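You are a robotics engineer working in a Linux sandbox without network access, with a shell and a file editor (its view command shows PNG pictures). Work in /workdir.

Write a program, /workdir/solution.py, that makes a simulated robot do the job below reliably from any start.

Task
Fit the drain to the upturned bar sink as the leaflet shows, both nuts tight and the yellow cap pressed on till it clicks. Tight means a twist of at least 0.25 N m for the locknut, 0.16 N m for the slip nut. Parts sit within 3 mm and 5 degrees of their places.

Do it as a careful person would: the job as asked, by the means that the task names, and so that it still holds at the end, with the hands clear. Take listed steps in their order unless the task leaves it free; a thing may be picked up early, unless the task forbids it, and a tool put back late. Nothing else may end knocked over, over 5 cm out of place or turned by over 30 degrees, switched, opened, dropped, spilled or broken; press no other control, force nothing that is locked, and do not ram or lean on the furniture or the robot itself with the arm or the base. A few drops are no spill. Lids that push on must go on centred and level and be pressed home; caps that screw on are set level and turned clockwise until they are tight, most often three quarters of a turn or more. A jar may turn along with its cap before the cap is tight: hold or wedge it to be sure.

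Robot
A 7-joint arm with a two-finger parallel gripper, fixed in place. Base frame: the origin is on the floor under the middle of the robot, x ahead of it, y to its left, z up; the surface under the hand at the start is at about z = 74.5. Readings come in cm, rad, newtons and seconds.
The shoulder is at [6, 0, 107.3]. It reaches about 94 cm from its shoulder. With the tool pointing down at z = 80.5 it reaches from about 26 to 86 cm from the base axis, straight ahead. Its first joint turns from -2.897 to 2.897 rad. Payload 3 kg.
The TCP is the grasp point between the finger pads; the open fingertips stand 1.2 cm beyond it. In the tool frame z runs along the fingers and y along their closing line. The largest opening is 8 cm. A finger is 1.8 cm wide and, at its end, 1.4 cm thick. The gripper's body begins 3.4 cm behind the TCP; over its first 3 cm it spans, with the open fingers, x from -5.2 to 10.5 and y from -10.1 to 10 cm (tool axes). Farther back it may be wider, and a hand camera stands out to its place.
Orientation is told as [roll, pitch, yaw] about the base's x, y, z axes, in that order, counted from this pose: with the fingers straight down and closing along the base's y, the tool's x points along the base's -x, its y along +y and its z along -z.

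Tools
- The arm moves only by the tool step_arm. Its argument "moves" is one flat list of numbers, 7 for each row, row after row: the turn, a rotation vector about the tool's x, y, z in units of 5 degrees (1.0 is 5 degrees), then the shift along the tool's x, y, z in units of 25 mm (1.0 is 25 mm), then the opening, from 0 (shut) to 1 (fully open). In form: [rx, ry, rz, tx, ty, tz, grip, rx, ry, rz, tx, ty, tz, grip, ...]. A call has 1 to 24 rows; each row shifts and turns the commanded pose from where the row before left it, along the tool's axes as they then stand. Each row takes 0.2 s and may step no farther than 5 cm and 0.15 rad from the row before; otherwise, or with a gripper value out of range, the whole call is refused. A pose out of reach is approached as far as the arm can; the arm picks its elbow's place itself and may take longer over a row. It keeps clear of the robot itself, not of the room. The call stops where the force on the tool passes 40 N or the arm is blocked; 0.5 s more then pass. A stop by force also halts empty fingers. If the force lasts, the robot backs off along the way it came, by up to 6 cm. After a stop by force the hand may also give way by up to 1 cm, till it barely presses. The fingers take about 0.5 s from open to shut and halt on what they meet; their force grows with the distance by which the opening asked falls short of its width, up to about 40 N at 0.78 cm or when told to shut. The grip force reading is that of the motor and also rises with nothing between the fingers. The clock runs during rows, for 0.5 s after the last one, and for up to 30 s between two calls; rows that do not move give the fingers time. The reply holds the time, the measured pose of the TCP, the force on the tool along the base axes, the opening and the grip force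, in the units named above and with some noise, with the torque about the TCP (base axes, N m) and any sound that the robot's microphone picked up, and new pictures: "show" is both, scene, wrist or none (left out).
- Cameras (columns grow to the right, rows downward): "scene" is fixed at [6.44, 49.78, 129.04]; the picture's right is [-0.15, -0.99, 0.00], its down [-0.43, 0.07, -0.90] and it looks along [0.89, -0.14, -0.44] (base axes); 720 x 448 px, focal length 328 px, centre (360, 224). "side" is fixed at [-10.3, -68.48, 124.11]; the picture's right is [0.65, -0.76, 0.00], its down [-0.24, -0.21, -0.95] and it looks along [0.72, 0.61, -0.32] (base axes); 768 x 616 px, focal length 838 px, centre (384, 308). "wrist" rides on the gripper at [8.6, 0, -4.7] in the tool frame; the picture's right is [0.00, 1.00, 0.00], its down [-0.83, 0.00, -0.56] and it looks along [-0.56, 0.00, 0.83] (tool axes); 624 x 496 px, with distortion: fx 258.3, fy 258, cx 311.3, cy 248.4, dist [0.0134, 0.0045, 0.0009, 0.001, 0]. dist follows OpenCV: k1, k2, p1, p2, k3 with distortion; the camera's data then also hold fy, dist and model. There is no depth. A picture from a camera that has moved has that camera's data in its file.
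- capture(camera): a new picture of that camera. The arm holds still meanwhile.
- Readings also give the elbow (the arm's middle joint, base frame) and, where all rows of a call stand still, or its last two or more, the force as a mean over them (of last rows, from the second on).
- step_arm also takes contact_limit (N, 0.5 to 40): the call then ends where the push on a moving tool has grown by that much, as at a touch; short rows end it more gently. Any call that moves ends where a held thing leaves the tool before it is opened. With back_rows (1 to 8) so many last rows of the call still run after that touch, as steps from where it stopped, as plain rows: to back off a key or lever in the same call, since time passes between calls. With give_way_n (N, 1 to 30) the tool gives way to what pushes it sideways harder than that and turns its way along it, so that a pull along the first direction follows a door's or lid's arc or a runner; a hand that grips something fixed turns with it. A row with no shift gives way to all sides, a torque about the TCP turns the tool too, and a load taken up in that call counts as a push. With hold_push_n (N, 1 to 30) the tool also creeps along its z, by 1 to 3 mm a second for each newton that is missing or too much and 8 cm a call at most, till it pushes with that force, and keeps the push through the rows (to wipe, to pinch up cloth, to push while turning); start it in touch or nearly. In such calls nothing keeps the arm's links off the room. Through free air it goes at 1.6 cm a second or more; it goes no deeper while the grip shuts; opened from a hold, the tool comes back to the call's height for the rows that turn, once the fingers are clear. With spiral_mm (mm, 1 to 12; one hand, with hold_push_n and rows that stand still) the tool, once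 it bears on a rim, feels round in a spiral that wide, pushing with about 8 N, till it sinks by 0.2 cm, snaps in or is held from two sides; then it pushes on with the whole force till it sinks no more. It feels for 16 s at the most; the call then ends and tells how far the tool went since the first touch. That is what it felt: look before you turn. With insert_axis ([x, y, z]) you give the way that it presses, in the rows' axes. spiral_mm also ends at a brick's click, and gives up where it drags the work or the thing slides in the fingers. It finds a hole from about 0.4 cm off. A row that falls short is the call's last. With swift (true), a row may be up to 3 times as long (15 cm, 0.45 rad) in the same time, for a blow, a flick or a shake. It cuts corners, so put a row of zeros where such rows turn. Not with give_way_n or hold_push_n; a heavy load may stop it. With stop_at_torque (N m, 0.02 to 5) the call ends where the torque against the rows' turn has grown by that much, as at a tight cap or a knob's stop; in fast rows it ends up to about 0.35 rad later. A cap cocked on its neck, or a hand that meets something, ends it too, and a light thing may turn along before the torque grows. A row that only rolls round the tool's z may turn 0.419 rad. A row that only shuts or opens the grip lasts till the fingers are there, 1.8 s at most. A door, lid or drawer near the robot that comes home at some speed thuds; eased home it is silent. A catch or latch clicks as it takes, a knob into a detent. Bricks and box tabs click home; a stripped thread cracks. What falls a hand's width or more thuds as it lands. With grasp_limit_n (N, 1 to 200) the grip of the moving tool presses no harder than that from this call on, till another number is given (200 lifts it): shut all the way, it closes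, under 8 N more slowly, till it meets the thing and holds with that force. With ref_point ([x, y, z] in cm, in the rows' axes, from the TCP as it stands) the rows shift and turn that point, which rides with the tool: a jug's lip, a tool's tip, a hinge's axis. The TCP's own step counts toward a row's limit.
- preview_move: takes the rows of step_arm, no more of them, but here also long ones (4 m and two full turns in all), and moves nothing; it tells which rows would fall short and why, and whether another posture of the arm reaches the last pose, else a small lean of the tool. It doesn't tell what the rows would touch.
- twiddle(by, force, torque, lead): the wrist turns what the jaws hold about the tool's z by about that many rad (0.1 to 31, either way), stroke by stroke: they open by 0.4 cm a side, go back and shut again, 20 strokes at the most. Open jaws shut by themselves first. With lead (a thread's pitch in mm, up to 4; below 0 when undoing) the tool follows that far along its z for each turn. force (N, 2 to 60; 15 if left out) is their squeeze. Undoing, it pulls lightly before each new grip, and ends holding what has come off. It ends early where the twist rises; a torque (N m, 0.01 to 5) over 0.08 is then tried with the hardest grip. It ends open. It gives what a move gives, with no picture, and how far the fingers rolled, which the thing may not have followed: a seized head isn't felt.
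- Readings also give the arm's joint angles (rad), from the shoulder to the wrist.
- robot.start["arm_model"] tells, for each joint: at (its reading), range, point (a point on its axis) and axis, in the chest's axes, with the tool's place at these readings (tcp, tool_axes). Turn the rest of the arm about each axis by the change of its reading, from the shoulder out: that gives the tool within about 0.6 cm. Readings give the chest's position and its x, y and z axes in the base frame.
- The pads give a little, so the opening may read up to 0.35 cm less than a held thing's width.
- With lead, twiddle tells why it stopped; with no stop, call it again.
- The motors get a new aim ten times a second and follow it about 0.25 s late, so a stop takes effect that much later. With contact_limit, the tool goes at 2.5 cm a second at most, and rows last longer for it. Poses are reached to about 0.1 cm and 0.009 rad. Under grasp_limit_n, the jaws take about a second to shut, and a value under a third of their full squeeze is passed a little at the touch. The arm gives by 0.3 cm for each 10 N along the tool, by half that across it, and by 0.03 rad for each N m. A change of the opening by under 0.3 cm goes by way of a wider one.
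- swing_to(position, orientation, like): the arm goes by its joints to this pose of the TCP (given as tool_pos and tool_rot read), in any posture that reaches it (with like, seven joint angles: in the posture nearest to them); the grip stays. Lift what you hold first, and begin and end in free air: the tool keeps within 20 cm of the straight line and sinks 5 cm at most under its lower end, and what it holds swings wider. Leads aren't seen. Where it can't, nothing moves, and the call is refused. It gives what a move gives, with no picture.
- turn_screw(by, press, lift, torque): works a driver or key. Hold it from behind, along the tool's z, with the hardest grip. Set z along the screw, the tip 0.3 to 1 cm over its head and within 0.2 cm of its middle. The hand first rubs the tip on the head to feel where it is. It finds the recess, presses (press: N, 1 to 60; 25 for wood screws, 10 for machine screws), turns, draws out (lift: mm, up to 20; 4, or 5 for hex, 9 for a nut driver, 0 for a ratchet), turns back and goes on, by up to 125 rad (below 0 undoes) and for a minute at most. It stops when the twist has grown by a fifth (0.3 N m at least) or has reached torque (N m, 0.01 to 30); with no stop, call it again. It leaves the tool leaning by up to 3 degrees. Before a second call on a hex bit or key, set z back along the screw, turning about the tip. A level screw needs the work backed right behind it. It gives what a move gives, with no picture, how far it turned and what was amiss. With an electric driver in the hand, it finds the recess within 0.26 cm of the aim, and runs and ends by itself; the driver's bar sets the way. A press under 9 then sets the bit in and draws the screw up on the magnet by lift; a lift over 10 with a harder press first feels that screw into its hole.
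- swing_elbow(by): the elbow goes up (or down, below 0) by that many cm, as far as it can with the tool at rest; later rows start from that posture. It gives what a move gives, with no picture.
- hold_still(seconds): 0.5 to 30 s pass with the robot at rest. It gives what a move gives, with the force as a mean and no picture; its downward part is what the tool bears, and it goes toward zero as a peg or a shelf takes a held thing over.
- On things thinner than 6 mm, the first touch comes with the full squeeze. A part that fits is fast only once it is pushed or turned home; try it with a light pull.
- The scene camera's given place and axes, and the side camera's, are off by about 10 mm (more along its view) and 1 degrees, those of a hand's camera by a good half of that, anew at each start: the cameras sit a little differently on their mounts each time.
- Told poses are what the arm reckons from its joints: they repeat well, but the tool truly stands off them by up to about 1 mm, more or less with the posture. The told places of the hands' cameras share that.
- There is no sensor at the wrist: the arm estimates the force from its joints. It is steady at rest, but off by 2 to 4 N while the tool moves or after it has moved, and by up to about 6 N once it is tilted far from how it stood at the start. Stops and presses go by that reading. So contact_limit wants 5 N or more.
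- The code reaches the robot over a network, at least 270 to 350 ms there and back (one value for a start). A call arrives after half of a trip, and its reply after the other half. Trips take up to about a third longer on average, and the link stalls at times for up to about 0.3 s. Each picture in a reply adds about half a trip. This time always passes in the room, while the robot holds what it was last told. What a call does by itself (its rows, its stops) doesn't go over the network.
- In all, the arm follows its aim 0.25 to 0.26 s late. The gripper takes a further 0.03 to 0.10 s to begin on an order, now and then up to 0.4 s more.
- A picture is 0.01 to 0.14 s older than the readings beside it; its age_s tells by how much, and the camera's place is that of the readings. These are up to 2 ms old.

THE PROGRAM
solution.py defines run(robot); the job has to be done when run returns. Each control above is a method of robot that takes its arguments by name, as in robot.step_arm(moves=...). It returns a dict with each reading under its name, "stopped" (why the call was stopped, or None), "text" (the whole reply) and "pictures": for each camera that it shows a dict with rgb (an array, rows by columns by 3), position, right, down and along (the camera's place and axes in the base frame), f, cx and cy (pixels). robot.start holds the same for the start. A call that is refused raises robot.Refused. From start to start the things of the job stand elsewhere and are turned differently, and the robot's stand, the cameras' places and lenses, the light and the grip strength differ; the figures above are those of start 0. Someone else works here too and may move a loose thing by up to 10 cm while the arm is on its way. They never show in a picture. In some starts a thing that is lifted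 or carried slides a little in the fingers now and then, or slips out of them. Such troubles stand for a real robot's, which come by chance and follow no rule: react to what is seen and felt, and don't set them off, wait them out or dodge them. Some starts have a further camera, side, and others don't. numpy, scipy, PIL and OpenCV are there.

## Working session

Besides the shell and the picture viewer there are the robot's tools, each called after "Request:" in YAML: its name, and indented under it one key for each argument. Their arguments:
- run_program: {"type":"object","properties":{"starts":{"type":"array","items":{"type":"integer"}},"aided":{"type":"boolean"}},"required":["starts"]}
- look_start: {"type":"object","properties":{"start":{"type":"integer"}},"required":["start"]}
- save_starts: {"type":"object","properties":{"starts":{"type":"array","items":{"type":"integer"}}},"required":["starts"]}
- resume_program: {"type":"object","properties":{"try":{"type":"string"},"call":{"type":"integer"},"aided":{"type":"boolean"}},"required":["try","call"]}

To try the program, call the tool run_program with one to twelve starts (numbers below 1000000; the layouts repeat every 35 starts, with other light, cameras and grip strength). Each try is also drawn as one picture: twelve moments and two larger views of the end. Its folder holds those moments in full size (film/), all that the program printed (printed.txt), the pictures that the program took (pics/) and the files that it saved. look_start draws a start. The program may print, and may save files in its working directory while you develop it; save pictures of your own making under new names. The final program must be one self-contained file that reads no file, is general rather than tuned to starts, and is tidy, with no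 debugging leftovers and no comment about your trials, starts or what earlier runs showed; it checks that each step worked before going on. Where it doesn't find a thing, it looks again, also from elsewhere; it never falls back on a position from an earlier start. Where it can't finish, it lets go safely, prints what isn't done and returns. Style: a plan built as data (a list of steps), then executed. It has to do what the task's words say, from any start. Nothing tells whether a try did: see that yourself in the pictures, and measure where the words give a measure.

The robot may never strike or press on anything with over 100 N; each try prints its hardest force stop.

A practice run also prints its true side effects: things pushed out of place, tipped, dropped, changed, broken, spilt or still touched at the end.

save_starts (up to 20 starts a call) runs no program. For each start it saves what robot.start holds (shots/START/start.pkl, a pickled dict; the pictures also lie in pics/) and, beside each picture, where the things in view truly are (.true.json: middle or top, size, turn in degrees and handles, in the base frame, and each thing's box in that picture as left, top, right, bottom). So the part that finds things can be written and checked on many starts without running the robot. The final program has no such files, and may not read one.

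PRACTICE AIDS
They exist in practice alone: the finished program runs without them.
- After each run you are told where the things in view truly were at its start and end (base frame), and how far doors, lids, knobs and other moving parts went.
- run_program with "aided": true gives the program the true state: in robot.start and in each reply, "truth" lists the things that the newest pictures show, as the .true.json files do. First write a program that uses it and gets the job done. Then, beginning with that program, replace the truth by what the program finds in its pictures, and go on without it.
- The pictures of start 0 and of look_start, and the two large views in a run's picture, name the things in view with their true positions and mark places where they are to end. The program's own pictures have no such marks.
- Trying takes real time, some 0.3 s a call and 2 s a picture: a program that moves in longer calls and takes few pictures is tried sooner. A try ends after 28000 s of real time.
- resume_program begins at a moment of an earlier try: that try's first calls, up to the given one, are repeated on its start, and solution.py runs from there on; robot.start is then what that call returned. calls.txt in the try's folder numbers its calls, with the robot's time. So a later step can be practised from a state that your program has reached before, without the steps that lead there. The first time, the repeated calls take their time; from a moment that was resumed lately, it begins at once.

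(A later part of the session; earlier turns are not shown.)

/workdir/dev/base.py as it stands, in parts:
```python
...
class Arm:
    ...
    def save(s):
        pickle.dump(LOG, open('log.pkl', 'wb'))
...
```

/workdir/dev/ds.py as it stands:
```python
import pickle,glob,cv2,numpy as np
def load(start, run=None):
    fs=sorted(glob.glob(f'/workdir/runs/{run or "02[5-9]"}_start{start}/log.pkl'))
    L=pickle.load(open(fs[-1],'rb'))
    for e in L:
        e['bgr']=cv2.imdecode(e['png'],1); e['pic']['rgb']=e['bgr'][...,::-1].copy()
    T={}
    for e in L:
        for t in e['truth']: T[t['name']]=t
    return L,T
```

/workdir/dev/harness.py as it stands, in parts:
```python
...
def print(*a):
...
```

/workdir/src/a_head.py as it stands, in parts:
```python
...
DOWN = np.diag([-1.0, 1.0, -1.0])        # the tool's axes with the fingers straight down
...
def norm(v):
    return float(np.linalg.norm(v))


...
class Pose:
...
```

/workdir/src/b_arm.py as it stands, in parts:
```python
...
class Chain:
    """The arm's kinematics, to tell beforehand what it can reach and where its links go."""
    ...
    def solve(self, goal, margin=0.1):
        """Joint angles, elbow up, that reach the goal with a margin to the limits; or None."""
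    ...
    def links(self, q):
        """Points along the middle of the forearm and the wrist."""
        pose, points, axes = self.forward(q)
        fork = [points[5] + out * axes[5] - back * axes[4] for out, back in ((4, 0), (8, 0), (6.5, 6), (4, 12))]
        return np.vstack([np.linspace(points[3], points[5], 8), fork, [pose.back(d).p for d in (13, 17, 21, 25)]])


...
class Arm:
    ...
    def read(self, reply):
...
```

Request:
run_program:
  starts: [1000,1001,1002,1003,1004,1005,1006,1007,1008]

```text
start 1000: the program ran to its end; ended at 1194 s after 546 calls; force stops 0; side effects: none; picture: runs/055_start1000/film.png
truly, at the start (base frame, cm): rubber gasket middle [33.6, 64.7, 76.6], turned -45.0 degrees; friction ring middle [40.3, 71.4, 76.6], turned -45.0 degrees; flanged washer middle [70.4, 28.9, 75.7], turned -124.0 degrees; tailpiece middle [33.3, 49.4, 78.7], turned 29.0 degrees; locknut middle [24.6, 75.3, 75.8], turned 57.0 degrees; slip nut middle [55.4, 31.3, 76.0], turned -20.0 degrees; test cap middle [82.9, 43.7, 76.2], turned 67.0 degrees
truly, at the end (base frame, cm): rubber gasket middle [52.2, 56.6, 86.6], turned -42.0 degrees; friction ring middle [52.3, 56.4, 86.9], turned -48.0 degrees; flanged washer middle [52.2, 56.5, 90.5], turned -125.0 degrees; tailpiece middle [52.2, 56.6, 94.4], turned 27.0 degrees; locknut middle [52.3, 56.5, 87.5], turned 48.0 degrees; slip nut middle [52.3, 56.5, 89.9], turned -18.0 degrees; test cap middle [52.2, 56.6, 98.2], turned 128.0 degrees; bar sink middle [52.3, 56.5, 82.9], turned -48.0 degrees
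Done: find the sink
Done: find the parts
Done: have the slip nut within reach
Done: have the cap within reach
Done: put the rubber gasket on
Done: have the gasket lie flat
Done: put the friction ring on
Done: have the friction ring lie flat
Done: put the locknut on
Done: tighten the locknut
Done: put the flanged washer on
Done: stand the tailpiece on
Setback (put the slip nut on): the slip nut is no longer where it was seen
Done: put the slip nut on
Done: tighten the slip nut
Done: put the cap on
Done: press the cap till it clicks
Done: take the hand clear

start 1001: the program ran to its end; ended at 1066 s after 458 calls; force stops 0; side effects: none; picture: runs/055_start1001/film.png
truly, at the start (base frame, cm): rubber gasket middle [54.5, 12.0, 76.6], turned -90.0 degrees; friction ring middle [64.0, 12.0, 76.6], turned -90.0 degrees; flanged washer middle [57.2, -27.3, 76.3], turned -70.0 degrees; tailpiece middle [46.2, -31.4, 78.7], turned -109.0 degrees; locknut middle [56.9, 32.7, 75.0], turned -135.0 degrees; slip nut middle [64.6, -26.5, 76.6], turned -167.0 degrees; test cap middle [43.8, -17.7, 75.3], turned 70.0 degrees
truly, at the end (base frame, cm): rubber gasket middle [61.8, -7.0, 86.6], turned -95.0 degrees; friction ring middle [61.9, -6.9, 86.9], turned -97.0 degrees; flanged washer middle [61.9, -7.0, 90.5], turned -41.0 degrees; tailpiece middle [61.9, -7.0, 94.4], turned -110.0 degrees; locknut middle [61.9, -7.0, 87.5], turned -145.0 degrees; slip nut middle [61.9, -7.0, 89.9], turned -167.0 degrees; test cap middle [61.9, -7.0, 98.2], turned 78.0 degrees; bar sink middle [61.9, -7.0, 82.9], turned -93.0 degrees; sink jig board middle [61.9, -7.0, 75.7], turned -90.0 degrees
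truly, parts that move: blue mailer left front ear turns from 90 (shut) to 0 (open) degrees: -0 at the start, -0 to -0 on the way, -0 at the end; blue mailer right front ear turns from 90 (shut) to 0 (open) degrees: -0 at the start, -0 to -0 on the way, -0 at the end; blue mailer front wall turns from 90 (shut) to 0 (open) degrees: 0 at the start, 0 to 0 on the way, 0 at the end
Done: find the sink
Done: find the parts
Done: have the slip nut within reach
Done: have the cap within reach
Done: put the rubber gasket on
Done: have the gasket lie flat
Done: put the friction ring on
Done: have the friction ring lie flat
Done: put the locknut on
Done: tighten the locknut
Done: put the flanged washer on
Done: stand the tailpiece on
Done: put the slip nut on
Done: tighten the slip nut
Done: put the cap on
Done: press the cap till it clicks
Done: take the hand clear

start 1002: the program ran to its end; ended at 1084 s after 466 calls; force stops 0; side effects: none; picture: runs/055_start1002/film.png
truly, at the start (base frame, cm): rubber gasket middle [33.6, 57.6, 76.6], turned -45.0 degrees; friction ring middle [40.3, 64.3, 76.6], turned -45.0 degrees; flanged washer middle [46.7, 28.3, 75.1], turned -18.0 degrees; tailpiece middle [58.1, 33.4, 79.9], turned 58.0 degrees; locknut middle [22.8, 62.7, 76.1], turned -161.0 degrees; slip nut middle [40.7, 37.1, 75.4], turned 17.0 degrees; test cap middle [63.9, 38.3, 76.5], turned 95.0 degrees; bar sink middle [52.3, 49.5, 82.9], turned -45.0 degrees; sink jig board middle [52.3, 49.5, 75.7], turned -45.0 degrees
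truly, at the end (base frame, cm): rubber gasket middle [52.4, 49.5, 86.6], turned -46.0 degrees; flanged washer middle [52.5, 49.5, 90.5], turned -18.0 degrees; tailpiece middle [52.5, 49.5, 94.4], turned 58.0 degrees; locknut middle [52.4, 49.5, 87.5], turned -175.0 degrees; slip nut middle [52.4, 49.5, 89.9], turned 15.0 degrees; test cap middle [52.5, 49.5, 98.2], turned 98.0 degrees; bar sink middle [52.4, 49.5, 82.9], turned -48.0 degrees
truly, parts that move: blue mailer right front ear turns from 90 (shut) to 0 (open) degrees: -0 at the start, -0 to -0 on the way, -0 at the end; blue mailer front wall turns from 90 (shut) to 0 (open) degrees: 0 at the start, 0 to 0 on the way, 0 at the end
Done: find the sink
Done: find the parts
Done: have the slip nut within reach
Done: have the cap within reach
Done: put the rubber gasket on
Done: have the gasket lie flat
Done: put the friction ring on
Done: have the friction ring lie flat
Done: put the locknut on
Done: tighten the locknut
Done: put the flanged washer on
Done: stand the tailpiece on
Done: put the slip nut on
Done: tighten the slip nut
Done: put the cap on
Done: press the cap till it clicks
Done: take the hand clear

start 1003: the program ran to its end; ended at 1009 s after 453 calls; force stops 0; side effects: none; picture: runs/055_start1003/film.png
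truly, at the start (base frame, cm): rubber gasket middle [59.5, 12.0, 76.6], turned -90.0 degrees; friction ring middle [69.0, 12.0, 76.6], turned -90.0 degrees; flanged washer middle [50.3, -42.0, 75.1], turned -83.0 degrees; tailpiece middle [73.4, -37.5, 79.9], turned -110.0 degrees; locknut middle [71.5, 20.6, 76.2], turned -23.0 degrees; slip nut middle [49.5, -12.0, 75.4], turned 165.0 degrees; test cap middle [78.4, -25.3, 76.5], turned -80.0 degrees; bar sink middle [67.0, -7.0, 82.9], turned -90.0 degrees
truly, at the end (base frame, cm): rubber gasket middle [67.0, -7.1, 86.6], turned -94.0 degrees; friction ring middle [67.0, -7.0, 86.9], turned -93.0 degrees; flanged washer middle [67.0, -7.1, 90.5], turned -68.0 degrees; tailpiece middle [67.0, -7.1, 94.4], turned -80.0 degrees; locknut middle [66.9, -7.1, 87.5], turned -40.0 degrees; slip nut middle [66.9, -7.1, 89.9], turned 164.0 degrees; test cap middle [68.9, -27.1, 76.5], turned -65.0 degrees; bar sink middle [66.9, -7.1, 82.9], turned -93.0 degrees
Done: find the sink
Done: find the parts
Done: have the slip nut within reach
Done: have the cap within reach
Done: put the rubber gasket on
Done: have the gasket lie flat
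Done: put the friction ring on
Done: have the friction ring lie flat
Done: put the locknut on
Done: tighten the locknut
Done: put the flanged washer on
Done: stand the tailpiece on
Done: put the slip nut on
Done: tighten the slip nut
Setback (put the cap on): the arm was stopped: stopped in row 17: the arm was blocked (forearm on something outside); the commanded pose is now the measured one
Setback (put the cap on): the arm was stopped: stopped in row 5: the arm was blocked (forearm on something outside); the commanded pose is now the measured one
Setback (put the cap on): the arm was stopped: stopped in row 5: the arm was blocked (forearm on something outside); the commanded pose is now the measured one
Setback (put the cap on): the arm was stopped: stopped in row 5: the arm was blocked (forearm on something outside); the commanded pose is now the measured one
Setback (put the cap on): the arm was stopped: stopped in row 5: the arm was blocked (forearm on something outside); the commanded pose is now the measured one
Setback (put the cap on): the arm was stopped: stopped in row 5: the arm was blocked (forearm on something outside); the commanded pose is now the measured one
Setback (put the cap on): the arm was stopped: stopped in row 5: the arm was blocked (forearm on something outside); the commanded pose is now the measured one
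Setback (put the cap on): the arm was stopped: stopped in row 5: the arm was blocked (forearm on something outside); the commanded pose is now the measured one
Giving up: the arm was stopped: stopped in row 5: the arm was blocked (forearm on something outside); the commanded pose is now the measured one
Not done: put the cap on; press the cap till it clicks; take the hand clear

start 1004: the program ran to its end; ended at 1319 s after 580 calls; force stops 1, the hardest at 40 N; side effects: none; picture: runs/055_start1004/film.png
truly, at the start (base frame, cm): rubber gasket middle [33.6, 64.7, 76.6], turned -45.0 degrees; friction ring middle [40.3, 71.4, 76.6], turned -45.0 degrees; flanged washer middle [66.1, 47.2, 76.3], turned 78.0 degrees; tailpiece middle [42.6, 41.8, 78.7], turned 80.0 degrees; locknut middle [27.4, 74.5, 76.2], turned -151.0 degrees; slip nut middle [61.5, 28.7, 76.6], turned -78.0 degrees; test cap middle [79.9, 41.2, 76.5], turned -124.0 degrees; bar sink middle [52.3, 56.6, 82.9], turned -45.0 degrees; sink jig board middle [52.3, 56.6, 75.7], turned -45.0 degrees
truly, at the end (base frame, cm): rubber gasket middle [52.7, 56.8, 86.6], turned -46.0 degrees; friction ring middle [52.8, 56.8, 86.9], turned -47.0 degrees; flanged washer middle [52.7, 56.8, 90.5], turned 61.0 degrees; tailpiece middle [52.7, 56.8, 94.4], turned 80.0 degrees; locknut middle [52.7, 56.8, 87.5], turned -162.0 degrees; slip nut middle [52.7, 56.8, 89.9], turned -78.0 degrees; test cap middle [52.7, 56.8, 98.2], turned -122.0 degrees; bar sink middle [52.7, 56.8, 82.9], turned -47.0 degrees
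truly, parts that move: blue mailer right front ear turns from 90 (shut) to 0 (open) degrees: -0 at the start, -0 to -0 on the way, -0 at the end; blue mailer front wall turns from 90 (shut) to 0 (open) degrees: 0 at the start, 0 to 0 on the way, 0 at the end
Done: find the sink
Done: find the parts
Done: have the slip nut within reach
Setback (have the cap within reach): the arm was stopped: stopped in row 1: the force on the tool passed its limit at 40 N (the readings are from after the stop); the commanded pose is now the measured one
Done: have the cap within reach
Done: put the rubber gasket on
Done: have the gasket lie flat
Done: put the friction ring on
Done: have the friction ring lie flat
Done: put the locknut on
Done: tighten the locknut
Setback (put the flanged washer on): the flanged washer is no longer where it was seen
Setback (put the flanged washer on): the part slipped out of the fingers
Done: put the flanged washer on
Done: stand the tailpiece on
Done: put the slip nut on
Done: tighten the slip nut
Done: put the cap on
Done: press the cap till it clicks
Done: take the hand clear

start 1005: the program ran to its end; ended at 1099 s after 486 calls; force stops 0; side effects: none; picture: runs/055_start1005/film.png
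truly, at the start (base frame, cm): rubber gasket middle [30.1, 61.2, 76.6], turned -45.0 degrees; friction ring middle [36.8, 67.9, 76.6], turned -45.0 degrees; flanged washer middle [39.7, 39.6, 75.1], turned 91.0 degrees; tailpiece middle [75.6, 32.5, 78.7], turned -75.0 degrees; locknut middle [20.8, 42.6, 75.0], turned -46.0 degrees; slip nut middle [66.8, 30.4, 76.6], turned -50.0 degrees; test cap middle [63.4, 45.1, 76.5], turned 118.0 degrees
truly, at the end (base frame, cm): rubber gasket middle [48.7, 52.9, 86.6], turned -48.0 degrees; flanged washer middle [48.7, 52.9, 90.5], turned 90.0 degrees; tailpiece middle [48.7, 52.9, 94.4], turned -76.0 degrees; locknut middle [48.7, 52.9, 87.5], turned -57.0 degrees; slip nut middle [48.7, 52.9, 89.9], turned -50.0 degrees; test cap middle [48.6, 52.9, 98.3], turned 119.0 degrees; bar sink middle [48.7, 52.9, 82.9], turned -48.0 degrees
Done: find the sink
Done: find the parts
Done: have the slip nut within reach
Done: have the cap within reach
Done: put the rubber gasket on
Done: have the gasket lie flat
Done: put the friction ring on
Done: have the friction ring lie flat
Done: put the locknut on
Done: tighten the locknut
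Done: put the flanged washer on
Done: stand the tailpiece on
Done: put the slip nut on
Done: tighten the slip nut
Done: put the cap on
Done: press the cap till it clicks
Done: take the hand clear

start 1006: the program ran to its end; ended at 1061 s after 462 calls; force stops 0; side effects: none; picture: runs/055_start1006/film.png
truly, at the start (base frame, cm): rubber gasket middle [59.5, 27.0, 76.6], turned -90.0 degrees; friction ring middle [69.0, 27.0, 76.6], turned -90.0 degrees; flanged washer middle [68.8, -23.6, 75.9], turned -17.0 degrees; tailpiece middle [49.0, -2.2, 78.7], turned 74.0 degrees; locknut middle [68.9, 46.0, 75.0], turned -78.0 degrees; slip nut middle [65.1, -11.2, 76.6], turned -64.0 degrees; test cap middle [51.4, -16.8, 75.3], turned 67.0 degrees; bar sink middle [67.0, 8.0, 82.9], turned -90.0 degrees
truly, at the end (base frame, cm): rubber gasket middle [67.0, 7.9, 86.6], turned -93.0 degrees; friction ring middle [67.0, 8.1, 86.9], turned -93.0 degrees; flanged washer middle [67.0, 8.0, 90.5], turned -56.0 degrees; tailpiece middle [67.0, 8.0, 94.4], turned 73.0 degrees; locknut middle [67.0, 8.0, 87.5], turned -84.0 degrees; slip nut middle [67.0, 8.0, 89.9], turned -60.0 degrees; test cap middle [66.9, 8.0, 98.3], turned 67.0 degrees; bar sink middle [67.0, 8.0, 82.9], turned -93.0 degrees; sink jig board middle [67.0, 8.0, 75.7], turned -90.0 degrees
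truly, parts that move: blue mailer right front ear turns from 90 (shut) to 0 (open) degrees: -0 at the start, -0 to -0 on the way, -0 at the end
Done: find the sink
Done: find the parts
Done: have the slip nut within reach
Done: have the cap within reach
Done: put the rubber gasket on
Done: have the gasket lie flat
Done: put the friction ring on
Done: have the friction ring lie flat
Done: put the locknut on
Done: tighten the locknut
Setback (put the flanged washer on): the part slipped out of the fingers
Done: put the flanged washer on
Done: stand the tailpiece on
Done: put the slip nut on
Done: tighten the slip nut
Done: put the cap on
Done: press the cap till it clicks
Done: take the hand clear

start 1007: the program ran to its end; ended at 1115 s after 484 calls; force stops 0; side effects: none; picture: runs/055_start1007/film.png
truly, at the start (base frame, cm): rubber gasket middle [54.5, 17.0, 76.6], turned -90.0 degrees; friction ring middle [64.0, 17.0, 76.6], turned -90.0 degrees; flanged washer middle [74.5, -35.6, 75.1], turned -40.0 degrees; tailpiece middle [63.7, -27.0, 79.9], turned 179.0 degrees; locknut middle [58.9, 37.0, 75.0], turned 117.0 degrees; slip nut middle [68.0, -19.3, 76.6], turned -101.0 degrees; test cap middle [58.0, -37.7, 75.3], turned -29.0 degrees; bar sink middle [62.0, -2.0, 82.9], turned -90.0 degrees; sink jig board middle [62.0, -2.0, 75.7], turned -90.0 degrees
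truly, at the end (base frame, cm): rubber gasket middle [62.1, -2.0, 86.6], turned -96.0 degrees; friction ring middle [62.2, -2.0, 86.9], turned -93.0 degrees; flanged washer middle [62.1, -2.1, 90.5], turned -41.0 degrees; tailpiece middle [62.1, -2.1, 94.4], turned 178.0 degrees; locknut middle [62.1, -2.1, 87.5], turned 110.0 degrees; slip nut middle [62.1, -2.1, 89.9], turned -102.0 degrees; test cap middle [62.1, -2.1, 98.3], turned -30.0 degrees; bar sink middle [62.1, -2.1, 82.9], turned -93.0 degrees; sink jig board middle [62.1, -2.1, 75.7], turned -90.0 degrees
truly, parts that move: blue mailer left front ear turns from 90 (shut) to 0 (open) degrees: -0 at the start, -0 to -0 on the way, -0 at the end
Done: find the sink
Done: find the parts
Done: have the slip nut within reach
Done: have the cap within reach
Done: put the rubber gasket on
Done: have the gasket lie flat
Done: put the friction ring on
Done: have the friction ring lie flat
Done: put the locknut on
Done: tighten the locknut
Done: put the flanged washer on
Done: stand the tailpiece on
Done: put the slip nut on
Done: tighten the slip nut
Done: put the cap on
Done: press the cap till it clicks
Done: take the hand clear

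start 1008: the program ran to its end; ended at 975 s after 423 calls; force stops 0; side effects: none; picture: runs/055_start1008/film.png
truly, at the start (base frame, cm): rubber gasket middle [59.5, 27.0, 76.6], turned -90.0 degrees; friction ring middle [69.0, 27.0, 76.6], turned -90.0 degrees; flanged washer middle [43.7, 7.1, 75.1], turned 103.0 degrees; tailpiece middle [65.9, -7.9, 79.9], turned -109.0 degrees; locknut middle [43.1, 23.3, 75.0], turned 0.0 degrees; slip nut middle [60.9, -24.2, 76.2], turned -15.0 degrees; test cap middle [65.2, -16.6, 76.5], turned -35.0 degrees; bar sink middle [67.0, 8.0, 82.9], turned -90.0 degrees; sink jig board middle [67.0, 8.0, 75.7], turned -90.0 degrees
truly, at the end (base frame, cm): rubber gasket middle [66.9, 7.9, 86.6], turned -92.0 degrees; friction ring middle [67.0, 7.9, 86.9], turned -93.0 degrees; flanged washer middle [67.0, 7.9, 90.5], turned 108.0 degrees; tailpiece middle [67.0, 7.9, 94.4], turned -108.0 degrees; locknut middle [66.9, 7.9, 87.5], turned -13.0 degrees; slip nut middle [66.9, 7.9, 89.9], turned -19.0 degrees; test cap middle [67.0, 7.9, 98.2], turned -35.0 degrees; bar sink middle [66.9, 7.9, 82.9], turned -93.0 degrees; sink jig board middle [66.9, 7.9, 75.7], turned -90.0 degrees
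Done: find the sink
Done: find the parts
Done: have the slip nut within reach
Done: have the cap within reach
Done: put the rubber gasket on
Done: have the gasket lie flat
Done: put the friction ring on
Done: have the friction ring lie flat
Done: put the locknut on
Done: tighten the locknut
Done: put the flanged washer on
Done: stand the tailpiece on
Done: put the slip nut on
Done: tighten the slip nut
Done: put the cap on
Done: press the cap till it clicks
Done: take the hand clear
```

View /workdir/runs/055_start1003/film.png

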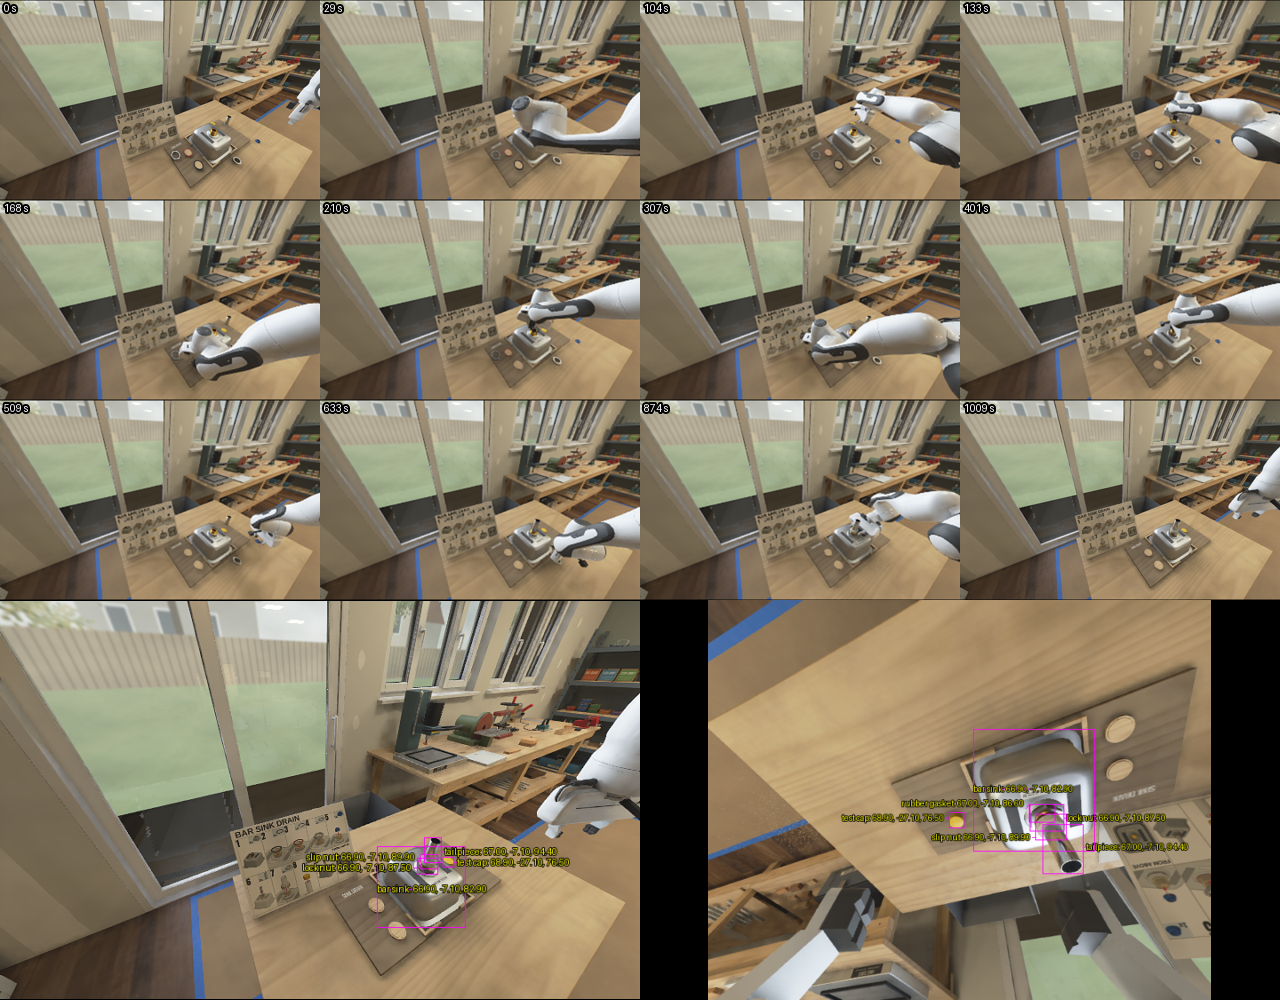

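```bash
cd /workdir; ls runs/055_start1003 runs/055_start1003/film; ls runs/055_start1003/pics | tail -12; tail -75 runs/055_start1003/calls.txt | cut -c1-260; cat dev/harness.py
```

```text
runs/055_start1003:
calls.txt
film
film.png
pics
printed.txt
solution.py

runs/055_start1003/film:
00_0s.png
01_29s.png
02_104s.png
03_133s.png
04_168s.png
05_210s.png
06_307s.png
07_401s.png
08_509s.png
09_633s.png
10_874s.png
11_1009s.png
323_wrist.json
323_wrist.png
325_wrist.json
325_wrist.png
327_wrist.json
327_wrist.png
329_wrist.json
329_wrist.png
456_wrist.json
456_wrist.png
459_wrist.json
459_wrist.png
379 891.0 s step_arm
380 893.2 s step_arm
381 894.2 s step_arm
382 895.2 s step_arm
383 896.2 s step_arm
384 897.2 s step_arm
385 898.2 s step_arm
386 899.2 s step_arm
387 900.2 s step_arm
388 901.3 s step_arm
389 902.3 s step_arm
390 903.3 s step_arm
391 904.3 s step_arm
392 905.4 s step_arm
393 906.7 s step_arm
394 909.9 s step_arm
395 912.1 s step_arm
396 913.1 s step_arm
397 914.1 s step_arm
398 915.1 s step_arm
399 916.1 s step_arm
400 917.1 s step_arm
401 918.1 s step_arm
402 919.1 s step_arm
403 920.1 s step_arm
404 921.1 s step_arm
405 922.7 s step_arm
406 924.2 s step_arm
407 925.4 s step_arm
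408 928.4 s step_arm
409 928.7 s capture
410 937.3 s step_arm
411 941.7 s step_arm
412 942.0 s capture
413 951.2 s step_arm
414 952.8 s step_arm
415 954.0 s step_arm
416 955.2 s step_arm
417 956.2 s step_arm
418 958.0 s step_arm
419 959.6 s step_arm
420 960.8 s step_arm
421 962.0 s step_arm
422 963.0 s step_arm
423 964.7 s step_arm
424 966.3 s step_arm
425 967.5 s step_arm
426 968.7 s step_arm
427 969.7 s step_arm
428 971.5 s step_arm
429 973.1 s step_arm
430 974.3 s step_arm
431 975.5 s step_arm
432 976.5 s step_arm
433 978.3 s step_arm
434 979.9 s step_arm
435 981.1 s step_arm
436 982.3 s step_arm
437 983.3 s step_arm
438 985.1 s step_arm
439 986.7 s step_arm
440 987.9 s step_arm
441 989.1 s step_arm
442 990.1 s step_arm
443 991.9 s step_arm
444 993.5 s step_arm
445 994.7 s step_arm
446 995.9 s step_arm
447 996.9 s step_arm
448 998.6 s step_arm
449 1000.2 s step_arm
450 1001.4 s step_arm
451 1002.6 s step_arm
452 1003.6 s step_arm
453 1009.0 s step_arm

# ================= DEV HARNESS =================
import os, pickle, time, sys, traceback, builtins
OUT = open('out.txt', 'w', buffering=1)
DEV = dict(truth={}, calls=0, t=0, views=[], job=None, tag='', states={}, setbacks=0, joints=[])
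def say(*a): builtins.print(f"[{DEV['calls']}]", *a, file=OUT)
class Abort(BaseException): pass
pp = lambda p: p and (p.p, p.R)
def print(*a):
    if a[-1] == 'skip': return
    say('##', *a); job = DEV['job']
    if str(a[0]).startswith('Done'):
        DEV['states'][DEV['calls']] = dict(done=a[1], sink=pp(job.scout.sink), jig=pp(job.room.jig), leaflet=pp(job.room.leaflet), stack=job.room.stack, trim=job.eye.trim.copy(), mount=pp(job.eye.mount), start=DEV['start'],
            parts={p.name: pp(x) for p, x in job.room.parts.items()}, fitted={p.name: pp(x) for p, x in job.scout.fitted.items()}, clicked=job.arm.clicks - job.clicks_before_cap)
        pickle.dump(DEV['states'], open('states.pkl', 'wb'))
    else:
        builtins.print(*a); DEV['setbacks'] += 1
        if DEV['setbacks'] > MAX_SETBACKS: raise Abort
MAX_SETBACKS, MAX_TIME, RESUME, EXPERIMENT = 7, 1700, None, None
def tru(part): return DEV['truth'].get(part.name.replace('yellow', 'test') if part.name != 'sink' else 'bar sink')
def r2(v): return np.round(np.asarray(v, float), 2).tolist()
def versus(part, pose):
    t = tru(part); s = f"{r2(pose(part.middle))} tilt {math.degrees(angle(pose.axis, Z)):.1f}"
    return s + (f" ERR {r2(pose(part.middle) - t['centre'])} truetilt {t['tilt']}" if t else '')
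class Spy:
    def __init__(s, robot): s._r = robot; s.start = robot.start; s.Refused = robot.Refused
    def __getattr__(s, name):
        def call(**k):
            r = getattr(s._r, name)(**k); DEV['calls'] += 1
            for t in r.get('truth') or []: DEV['truth'][t['name']] = t
            if name != 'capture':
                DEV['t'] = r['time']
                if r['time'] > MAX_TIME: raise Abort
                job = DEV['job']; q = np.array(r['joint angles']); DEV['joints'].append((DEV['calls'], q, r['tool_pos'], r['tool_rot']))
                if job and job.room and job.room.gap(job.arm.chain.links(q)) < 7.5 or 'out of reach' in r['text']: say('  LINKGAP %.1f' % (job.room.gap(job.arm.chain.links(q)) if job.room else 99), r2(q))
                extra = [l[:110] for l in r['text'].split('\n') if l and not l.startswith(('time', 'tool_', 'ft_force', 'wrist_t', 'width', 'grasp_f', 'joint an', 'elbow', 'chest', 'joints allow', 'stops so far', 'mean force'))]
                extra = ['TOUCH' if 'changed by as much' in l else l for l in extra]
                if extra or 'grasp_limit_n' in k or name == 'hold_still':
                    say('  .', name[:5], r['tool_pos'], 'F', r['ft_force'], 'Tz', r['wrist_torque'][2], 'w', r['width'], *extra)
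            return r
        return call
def wrap(cls, name, after=None, before=None):
    f = getattr(cls, name) if cls else globals()[name]
    def g(*a, **k):
        if before: before(*a, **k)
        r = f(*a, **k)
        if after: after(r, *a, **k)
        return r
    if cls: setattr(cls, name, g)
    else: globals()[name] = g
def keep(v, eye):
    job = DEV['job']; tag = '/'.join(f.name for f in traceback.extract_stack()[-7:-2] if f.name not in ('g', 'look_at', 'shoot'))
    pic = {k: x for k, x in v.picture.items() if k != 'rgb'}
    DEV['views'].append(dict(tag=tag, call=DEV['calls'], pic=pic, tool=pp(v.tool), width=eye.arm.width, png=cv2.imencode('.png', v.rgb[..., ::-1])[1], truth=list(DEV['truth'].values()), trim=eye.trim.copy(),
        held=eye.arm.held and eye.arm.held.name, hold=pp(eye.arm.hold), sink=pp(job.scout.sink), jig=job.room and pp(job.room.jig), stack=job.room and job.room.stack,
        parts=job.room and {p.name: pp(x) for p, x in job.room.parts.items()}, fitted={p.name: pp(x) for p, x in job.scout.fitted.items()}))
wrap(Eye, 'shoot', keep)
def restore(r, job, robot):
    DEV['job'] = job
    if RESUME:
        e, by = DEV['state'], {p.name: p for p in PARTS}
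        job.arm.read(robot._r.start if 'joint angles' in robot._r.start else robot.hold_still(seconds=0.5)); job.eye.mount = Pose(*e['mount']); job.eye.trim[:] = e['trim']
        job.pilot.room = Room(Pose(*e['jig'])); job.scout.sink = Pose(*e['sink']); job.room.leaflet = Pose(*e.get('leaflet', pp(job.room.leaflet))); job.room.stack = e['stack']; job.arm.clicks = e['clicked']; job.clicks_before_cap = 0
        job.room.parts = {by[k]: Pose(*v) for k, v in e['parts'].items()}; job.scout.fitted = {by[k]: Pose(*v) for k, v in e['fitted'].items()}
        for i in range([s[0] for s in PLAN].index(e['done']) + 1): PLAN[i] = ('skip', lambda job: None)
        DEV['calls'] = RESUME[1]
    if EXPERIMENT: EXPERIMENT(job); raise Abort
wrap(Job, '__init__', restore)
wrap(None, 'calibrate', lambda r, v, trim, g: say('calib', len(v), 'q %.2f' % r.quality, r2(r.pose.p), tru(BARE_SINK) and tru(BARE_SINK)['centre'], r2(trim)))
wrap(None, 'spot_leaflet', lambda r, v, s: say('leaflet', r and (r2(r([26.85, 31, 0])), round(math.degrees(rotvec(r.R)[2]) - 90)), {k: DEV['truth'].get('drain leaflet', {}).get(k) for k in ('centre', 'yaw')}))
wrap(None, 'fit', lambda r, v, p, *a, **k: DEV.update(fit=r))
wrap(None, 'fit_widely', lambda r, v, p, *a, **k: DEV.update(wide=r))
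wrap(None, 'candidates', lambda r, v, room, p, s: say('cands', p.name, *[f"| {f.quality:.2f}/{f.evidence:.0f} {versus(p, f.pose)}" for f in r[:2]]))
wrap(Scout, 'inspect', lambda r, s, p, g: say('inspect', p.name, 'q %.2f' % DEV['wide'].quality, versus(p, r) if r else 'NONE ' + versus(p, DEV['wide'].pose)))
wrap(Scout, 'sink_in', lambda r, s, v: say('sink q %.2f' % DEV['fit'].quality, r2(r.p), tru(BARE_SINK) and tru(BARE_SINK)['centre'][:2]))
wrap(Hand, 'take', before=lambda h, p, g: say('take', p.name, r2(g.tool.p), 'slant', g.slant, 'shallow', g.shallow, 'open', round(g.opening, 1), 'tooltilt %.0f' % math.degrees(angle(g.tool.axis, -Z))))
wrap(Hand, 'descend', before=lambda h, g, to_touch: say('recheck q %.2f' % DEV['fit'].quality, r2(g.p)))
wrap(Hand, 'measure', lambda r, h, v: say('hold q %.2f' % DEV['fit'].quality, r2(h.arm.hold.p), r2(h.arm.hold.axis), versus(h.arm.held, v.tool @ h.arm.hold)))
wrap(Job, 'aim', lambda r, j, v, p: say('aim q %.2f' % DEV['fit'].quality, r2(r)))
wrap(Hand, 'let_go', before=lambda h, **k: say('let go', h.arm.held.name, 'foot', r2((h.arm.pose @ h.arm.hold).p)))
_run = run
def run(robot):
    t0 = time.process_time()
    spy = Spy(robot)
    if RESUME: DEV['state'] = pickle.load(open(f'/workdir/runs/{RESUME[0]}/states.pkl', 'rb'))[RESUME[1]]; spy.start = DEV['state']['start']
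    DEV['start'] = {k: v for k, v in spy.start.items() if k != 'pictures'}
    DEV['start']['pictures'] = {'wrist': {k: v for k, v in spy.start['pictures']['wrist'].items() if k != 'rgb'}}
    try: _run(spy)
    except Abort: say('ABORT'); builtins.print('ABORT')
    except Exception: say('CRASH', traceback.format_exc()); builtins.print('CRASH')
    say('END sim %.0f s, cpu %.0f s, pics %d' % (DEV['t'], time.process_time() - t0, len(DEV['views'])))
    pickle.dump(DEV['views'], open('log.pkl', 'wb')); pickle.dump(DEV['joints'], open('joints.pkl', 'wb'))
_tw = Job.twists
def twists(job, arc):
    got, ws = [], [job.arm.width]
    try:
        for t in _tw(job, arc): got.append(t); ws.append(job.arm.width); yield t
    finally: say('twists mean %.2f' % np.mean(got), got, 'grip', job.arm.reply['grasp_force'], 'W', ','.join(map(str, ws)))
Job.twists = twists
wrap(Hand, 'slide', before=lambda h, p, w: say('slide', p.name, r2(w.tool.p), r2(w.tool.axis), 'pull', r2(w.pull)))
```

```bash
cd /workdir; cp solution.py /tmp/final_v1.py; cat > dev/x_probe.py <<'EOF'

def run(robot):
    from PIL import Image
    import pickle
    r = robot.start
    print({k: v for k, v in r.items() if k in ('tool_pos', 'tool_rot', 'joint angles', 'elbow', 'stopped', 'ft_force')})
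    r = robot.hold_still(seconds=0.5)
    print(r['text'])
    for cam in ('scene', 'side', 'wrist'):
        try:
            p = robot.capture(camera=cam)['pictures'][cam]
            Image.fromarray(p['rgb']).save(f'probe_{cam}.png')
        except Exception as e: print(cam, e)
EOF
cat src/*.py dev/x_probe.py > solution.py; sed -n 1,5p runs/055_start1003/calls.txt; cat runs/055_start1003/pics/456_wrist.json runs/055_start1003/pics/459_wrist.json; sed -n '20,110p' runs/055_start1004/calls.txt | tr '\n' ';'
```

```text
1 4.2 s step_arm
2 4.4 s capture
3 9.2 s step_arm
4 9.5 s capture
5 13.8 s step_arm
{"position": [63.23, -16.55, 102.7], "right": [0.9298, -0.368, -0.0014], "down": [-0.3545, -0.8945, -0.2725], "along": [0.099, 0.2539, -0.9621], "f": 258.3, "cx": 311.3, "cy": 248.4, "fy": 258.0, "dist": [0.0134, 0.0045, 0.0009, 0.001, 0], "model": "radial", "age_s": 0.102}{"position": [60.63, 1.02, 102.76], "right": [-0.7874, -0.6164, -0.0003], "down": [-0.593, 0.7578, -0.2721], "along": [0.1679, -0.2141, -0.9623], "f": 258.3, "cx": 311.3, "cy": 248.4, "fy": 258.0, "dist": [0.0134, 0.0045, 0.0009, 0.001, 0], "model": "radial", "age_s": 0.096}20 51.0 s capture;21 54.0 s step_arm;22 54.4 s capture;23 57.7 s step_arm;24 58.0 s capture;25 61.0 s step_arm;26 61.4 s capture;27 64.5 s step_arm;28 64.9 s capture;29 97.6 s step_arm;30 98.0 s capture;31 101.4 s step_arm;32 101.8 s capture;33 105.8 s step_arm;34 107.4 s step_arm;35 107.8 s capture;36 109.3 s step_arm;37 110.4 s step_arm;38 111.5 s step_arm;39 112.6 s step_arm;40 113.7 s step_arm;41 116.6 s step_arm;42 119.5 s step_arm;43 120.8 s step_arm;44 122.3 s step_arm;45 125.0 s step_arm;46 125.4 s capture;47 127.1 s step_arm;48 128.8 s step_arm;49 129.9 s step_arm;50 131.6 s step_arm;51 132.9 s step_arm;52 134.2 s step_arm;53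 138.8 s step_arm;54 139.1 s capture;55 141.6 s step_arm;56 143.3 s step_arm;57 145.1 s step_arm;58 146.4 s step_arm;59 147.7 s step_arm;60 148.9 s step_arm;61 150.0 s step_arm;62 154.9 s step_arm;63 155.3 s capture;64 159.7 s step_arm;65 160.1 s capture;66 164.5 s step_arm;67 166.2 s step_arm;68 166.5 s capture;69 168.2 s step_arm;70 169.4 s step_arm;71 170.5 s step_arm;72 171.6 s step_arm;73 172.7 s step_arm;74 174.4 s step_arm;75 175.7 s step_arm;76 178.3 s step_arm;77 180.5 s step_arm;78 182.4 s step_arm;79 183.7 s step_arm;80 185.6 s step_arm;81 186.9 s step_arm;82 188.2 s step_arm;83 189.7 s step_arm;84 192.1 s step_arm;85 192.5 s capture;86 195.7 s step_arm;87 196.0 s capture;88 200.2 s step_arm;89 201.9 s step_arm;90 202.3 s capture;91 203.8 s step_arm;92 204.8 s step_arm;93 206.1 s step_arm;94 207.2 s step_arm;95 208.3 s step_arm;96 210.0 s step_arm;97 212.5 s step_arm;98 214.1 s step_arm;99 215.6 s step_arm;100 219.0 s step_arm;101 219.4 s capture;102 221.8 s step_arm;103 222.9 s step_arm;104 224.7 s step_arm;105 227.1 s step_arm;106 228.5 s step_arm;107 229.8 s step_arm;108 231.3 s step_arm;109 233.7 s step_arm;110 234.0 s capture;
```

Request:
resume_program:
  try: "055_start1003"
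  call: 413

```text
start 1003: the program ran to its end; ended at 954 s after 4 calls; force stops 0; side effects: drain tail is still touched; picture: runs/056_start1003/film.png
truly, at the start (base frame, cm): rubber gasket middle [59.5, 12.0, 76.6], turned -90.0 degrees; friction ring middle [69.0, 12.0, 76.6], turned -90.0 degrees; flanged washer middle [50.3, -42.0, 75.1], turned -83.0 degrees; tailpiece middle [73.4, -37.5, 79.9], turned -110.0 degrees; locknut middle [71.5, 20.6, 76.2], turned -23.0 degrees; slip nut middle [49.5, -12.0, 75.4], turned 165.0 degrees; test cap middle [78.4, -25.3, 76.5], turned -80.0 degrees; bar sink middle [67.0, -7.0, 82.9], turned -90.0 degrees
truly, at the end (base frame, cm): rubber gasket middle [67.0, -7.1, 86.6], turned -94.0 degrees; friction ring middle [67.0, -7.0, 86.9], turned -93.0 degrees; tailpiece middle [67.0, -7.0, 94.4], turned -80.0 degrees; locknut middle [66.9, -7.1, 87.5], turned -40.0 degrees; slip nut middle [66.9, -7.1, 89.9], turned 164.0 degrees; test cap middle [68.9, -27.1, 76.5], turned -65.0 degrees; bar sink middle [66.9, -7.1, 82.9], turned -93.0 degrees; sink jig board middle [66.9, -7.1, 75.7], turned -90.0 degrees
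{'stopped': 'stopped in row 17: the arm was blocked (forearm on something outside); the commanded pose is now the measured one', 'tool_pos': [68.31, -25.05, 85.95], 'tool_rot': [-0.004, 0.292, 1.944], 'ft_force': [0.1, -1.4, -0.6], 'joint angles': [0.246, 0.702, -0.632, 1.881, 0.319, 0.51, -2.44], 'elbow': [31.89, 1.5, 127.11]}
time: 952.5
tool_pos: [68.31, -25.04, 85.94]
tool_rot: [-0.004, 0.292, 1.944]
ft_force: [-0.2, -1.2, -0.6]
mean force: [-0.13, -1.3, -0.61]
wrist_torque: [0.24, 0.04, -0.14]
width: 7.99
grasp_force: 0.1
joint angles: [0.246, 0.702, -0.63, 1.881, 0.319, 0.508, -2.44]
elbow: [31.89, 1.5, 127.11]
the forearm leant on something, up to 6 N
chest position: [-0.03, -0.0, 107.32]
chest axes: [[1.0, 0.0, 0.0002], [0.0, 1.0, 0.0], [-0.0002, 0.0, 1.0]]
stops so far: 1
```

```bash
cd /workdir; cp /tmp/final_v1.py solution.py; ls runs/056_start1003; python3 - <<'EOF'
from PIL import Image
import glob
ims=[Image.open(f) for f in sorted(glob.glob('/workdir/runs/056_start1003/probe_*.png'))]
W=sum(i.width for i in ims); H=max(i.height for i in ims)
m=Image.new('RGB',(W,H)); x=0
for i in ims: m.paste(i,(x,0)); x+=i.width
m.save('/tmp/m.png')
EOF
cat dev/state.py; ls runs/0[45]*/joints.pkl | wc -l
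```

```text
calls.txt
film
film.png
pics
printed.txt
probe_scene.png
probe_side.png
probe_wrist.png
solution.py
# offline: rebuild a Job from a logged view
exec(open('/workdir/dev/vis.py').read())
BY={p.name:p for p in PARTS}
class R: pass
def job_at(run,call):
    L=pickle.load(open(f'/workdir/runs/{run}/log.pkl','rb')); e=[e for e in L if e['call']<=call][-1]
    r=R(); r.start=pickle.load(open(f"/workdir/shots/{int(run.split('start')[1])%35}/start.pkl",'rb')); job=Job(r)
    job.eye.mount=Pose(*e['tool']).inverse@camera_pose(e['pic'])
    job.pilot.room=Room(Pose(*e['jig'])); job.scout.sink=Pose(*e['sink']); job.room.stack=e['stack']; job.eye.trim[:]=e['trim']
    job.room.parts={BY[k]:Pose(*v) for k,v in e['parts'].items()}; job.scout.fitted={BY[k]:Pose(*v) for k,v in e['fitted'].items()}
    job.arm.pose=Pose(*e['tool']); job.arm.width=e['width']; job.arm.held=BY.get(e['held']); job.arm.hold=e['hold'] and Pose(*e['hold'])
    return job,L
def view_of(e,job):
    return View({**e['pic'],'rgb':cv2.imdecode(e['png'],1)[...,::-1]},Pose(*e['tool']),e['width'],e['trim'],job.room)
68
```

View /tmp/m.png

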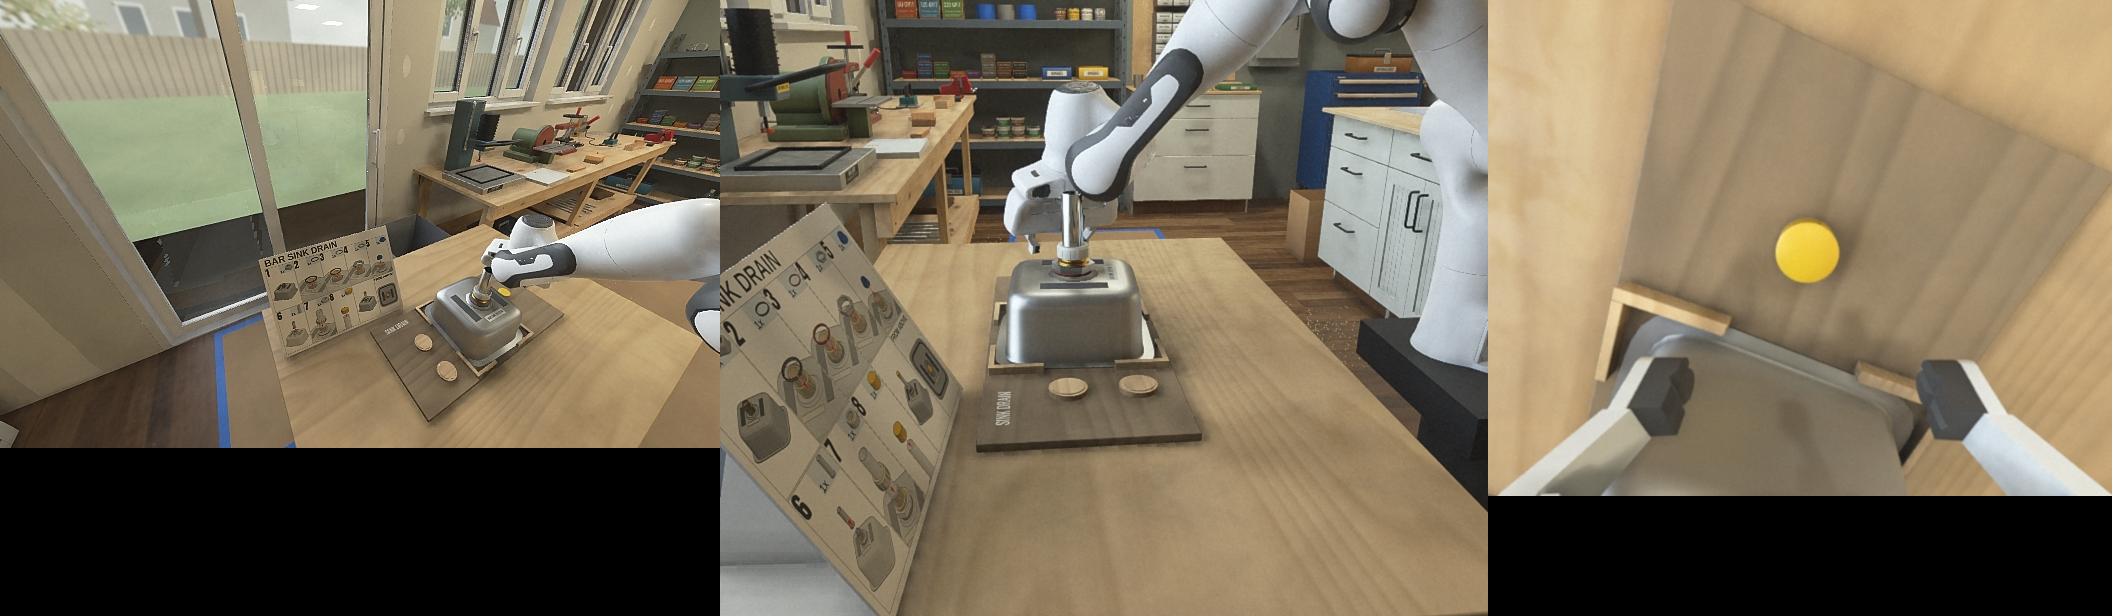

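```bash
cd /workdir; cat dev/vis.py | head -20; cat > dev/drift.py <<'EOF'
exec(open('/workdir/dev/state.py').read())
import glob, sys
rows=[]
for f in sorted(glob.glob('/workdir/runs/0[45]*/joints.pkl')):
    run=f.split('/')[-2]
    try: S=pickle.load(open(f'/workdir/runs/{run}/states.pkl','rb'))
    except Exception: continue
    J=pickle.load(open(f,'rb'))
    keys=sorted(S); 
    if len(keys)<15: continue
    st=S[keys[0]]['start']; chain=Chain(st)
    out=[]
    last=None
    for call,q,p,r in J:
        pose=Pose(np.array(p),Rotation.from_euler('xyz',r).as_matrix()@DOWN)
        if last is not None and norm(last.p-pose.p)<3 : continue
        last=pose
        k=[k for k in keys if k>=call]; title=S[k[0]]['done'] if k else 'end'
        qp=chain.solve(pose,0.05)
        if qp is None: continue
        d=np.linalg.norm(chain.links(q)-chain.links(qp),axis=1)
        rows.append((run,call,title,d[0],d[8:12].max(),q[2],qp[2]))
pickle.dump(rows,open('/tmp/drift.pkl','wb'))
import collections
by=collections.defaultdict(list)
for r in rows: by[r[2]].append(r[3:6])
for t,v in by.items():
    v=np.abs(np.array(v)); print(f'{t:36s} n {len(v):4d} elbow off p50/90/max {np.percentile(v[:,0],[50,90,100]).round(1)} fork off {np.percentile(v[:,1],[50,90,100]).round(1)} |q3| {np.percentile(v[:,2],[50,90,100]).round(2)}')
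EOF
time python3 dev/drift.py
```

```text
import sys,os; sys.path.insert(0,'/workdir/dev')
import glob
for f in sorted(glob.glob('/workdir/src/[a-z]_*.py')): exec(compile(open(f).read(),f,'exec'))
from ds import load; from mont import mont
STARTS=[0,1,2,3,4,5,6,8,9,12,13,14,16,18,20,22,26,28,29,30,31,32,33]
def views(L,tag,trim,room=None): return [View(e['pic'],Pose(*e['tool']),e['width'],trim,room) for e in L if e['tag']==tag]
def jig_of(T):
    t=T['rubber gasket']; R=turn(Z*deg(t['yaw']+90)); c=(np.array(t['centre'])-R@[-7.5,19,0]+np.array(T['friction ring']['centre'])-R@[2,19,0])/2
    if 'bar sink' in T: c=(c+T['bar sink']['centre'])/2
    return Pose(np.array([c[0],c[1],0]),R)
def rect(v,frame,z,half,res):
    g=grid(np.arange(-half,half,res),np.arange(-half,half,res)); n=int(round(len(g)**.5))
    return sample(v.rgb,v.project(frame(np.c_[g,np.full(len(g),z)])).reshape(n,n,2))[...,::-1].copy()
def overlay(v,items,half=None,scale=4,centre=None):
    if half is None: x0=y0=0; im=v.rgb[...,::-1]
    else:
        c=v.project(items[0][1].p if centre is None else centre).astype(int); x0,y0=c-half
        im=cv2.getRectSubPix(np.ascontiguousarray(v.rgb[...,::-1]),(2*half+1,2*half+1),(float(c[0]),float(c[1])))
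    im=cv2.resize(im,None,fx=scale,fy=scale,interpolation=cv2.INTER_CUBIC)
    for shape,pose in items:
find the sink                        n   73 elbow off p50/90/max [2.7 6.3 9.6] fork off [1.6 3.9 5.2] |q3| [0.28 0.62 0.74]
find the parts                       n   18 elbow off p50/90/max [1.9 5.2 8.6] fork off [1.4 3.6 5.7] |q3| [0.36 0.65 0.71]
have the slip nut within reach       n   92 elbow off p50/90/max [ 2.4  6.6 10.8] fork off [1.6 4.  9. ] |q3| [0.23 0.66 0.8 ]
have the cap within reach            n   80 elbow off p50/90/max [3.9 7.2 8.5] fork off [2.6 4.8 5.5] |q3| [0.28 0.5  0.69]
have the gasket lie flat             n   36 elbow off p50/90/max [3.8 5.4 5.7] fork off [2.3 3.5 3.6] |q3| [0.32 0.42 0.46]
have the friction ring lie flat      n   77 elbow off p50/90/max [ 3.  10.5 11.6] fork off [1.9 6.3 6.8] |q3| [0.24 0.71 0.88]
put the locknut on                   n   79 elbow off p50/90/max [ 4.2  9.9 12.2] fork off [2.8 6.4 7.8] |q3| [0.38 0.74 0.92]
tighten the locknut                  n   36 elbow off p50/90/max [2.2 6.3 7.9] fork off [1.4 3.8 5.1] |q3| [0.22 0.53 0.62]
put the flanged washer on            n   83 elbow off p50/90/max [ 1.2  4.8 10.5] fork off [1.  3.  7.1] |q3| [0.12 0.44 0.77]
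stand the tailpiece on               n  109 elbow off p50/90/max [2.4 5.3 9.3] fork off [1.4 3.4 6.2] |q3| [0.27 0.5  0.82]
put the slip nut on                  n   90 elbow off p50/90/max [ 1.6  3.6 11.5] fork off [0.9 2.3 7.3] |q3| [0.16 0.43 2.23]
tighten the slip nut                 n   72 elbow off p50/90/max [ 2.6  8.3 22.5] fork off [ 1.4  3.2 11.6] |q3| [0.31 0.74 1.7 ]
put the cap on                       n   97 elbow off p50/90/max [ 5.4 10.  14.7] fork off [3.4 6.6 9.2] |q3| [0.51 0.84 1.07]
press the cap till it clicks         n   27 elbow off p50/90/max [ 2.9  9.2 12.4] fork off [1.8 5.8 7.4] |q3| [0.41 0.9  1.06]
take the hand clear                  n    9 elbow off p50/90/max [ 3.  10.1 13.7] fork off [1.6 5.3 7.2] |q3| [0.19 0.57 0.71]
put the rubber gasket on             n  102 elbow off p50/90/max [4.2 8.1 9.8] fork off [2.6 5.2 6.4] |q3| [0.32 0.53 0.66]
real	0m1.696s
user	0m1.653s
sys	0m0.044s
```

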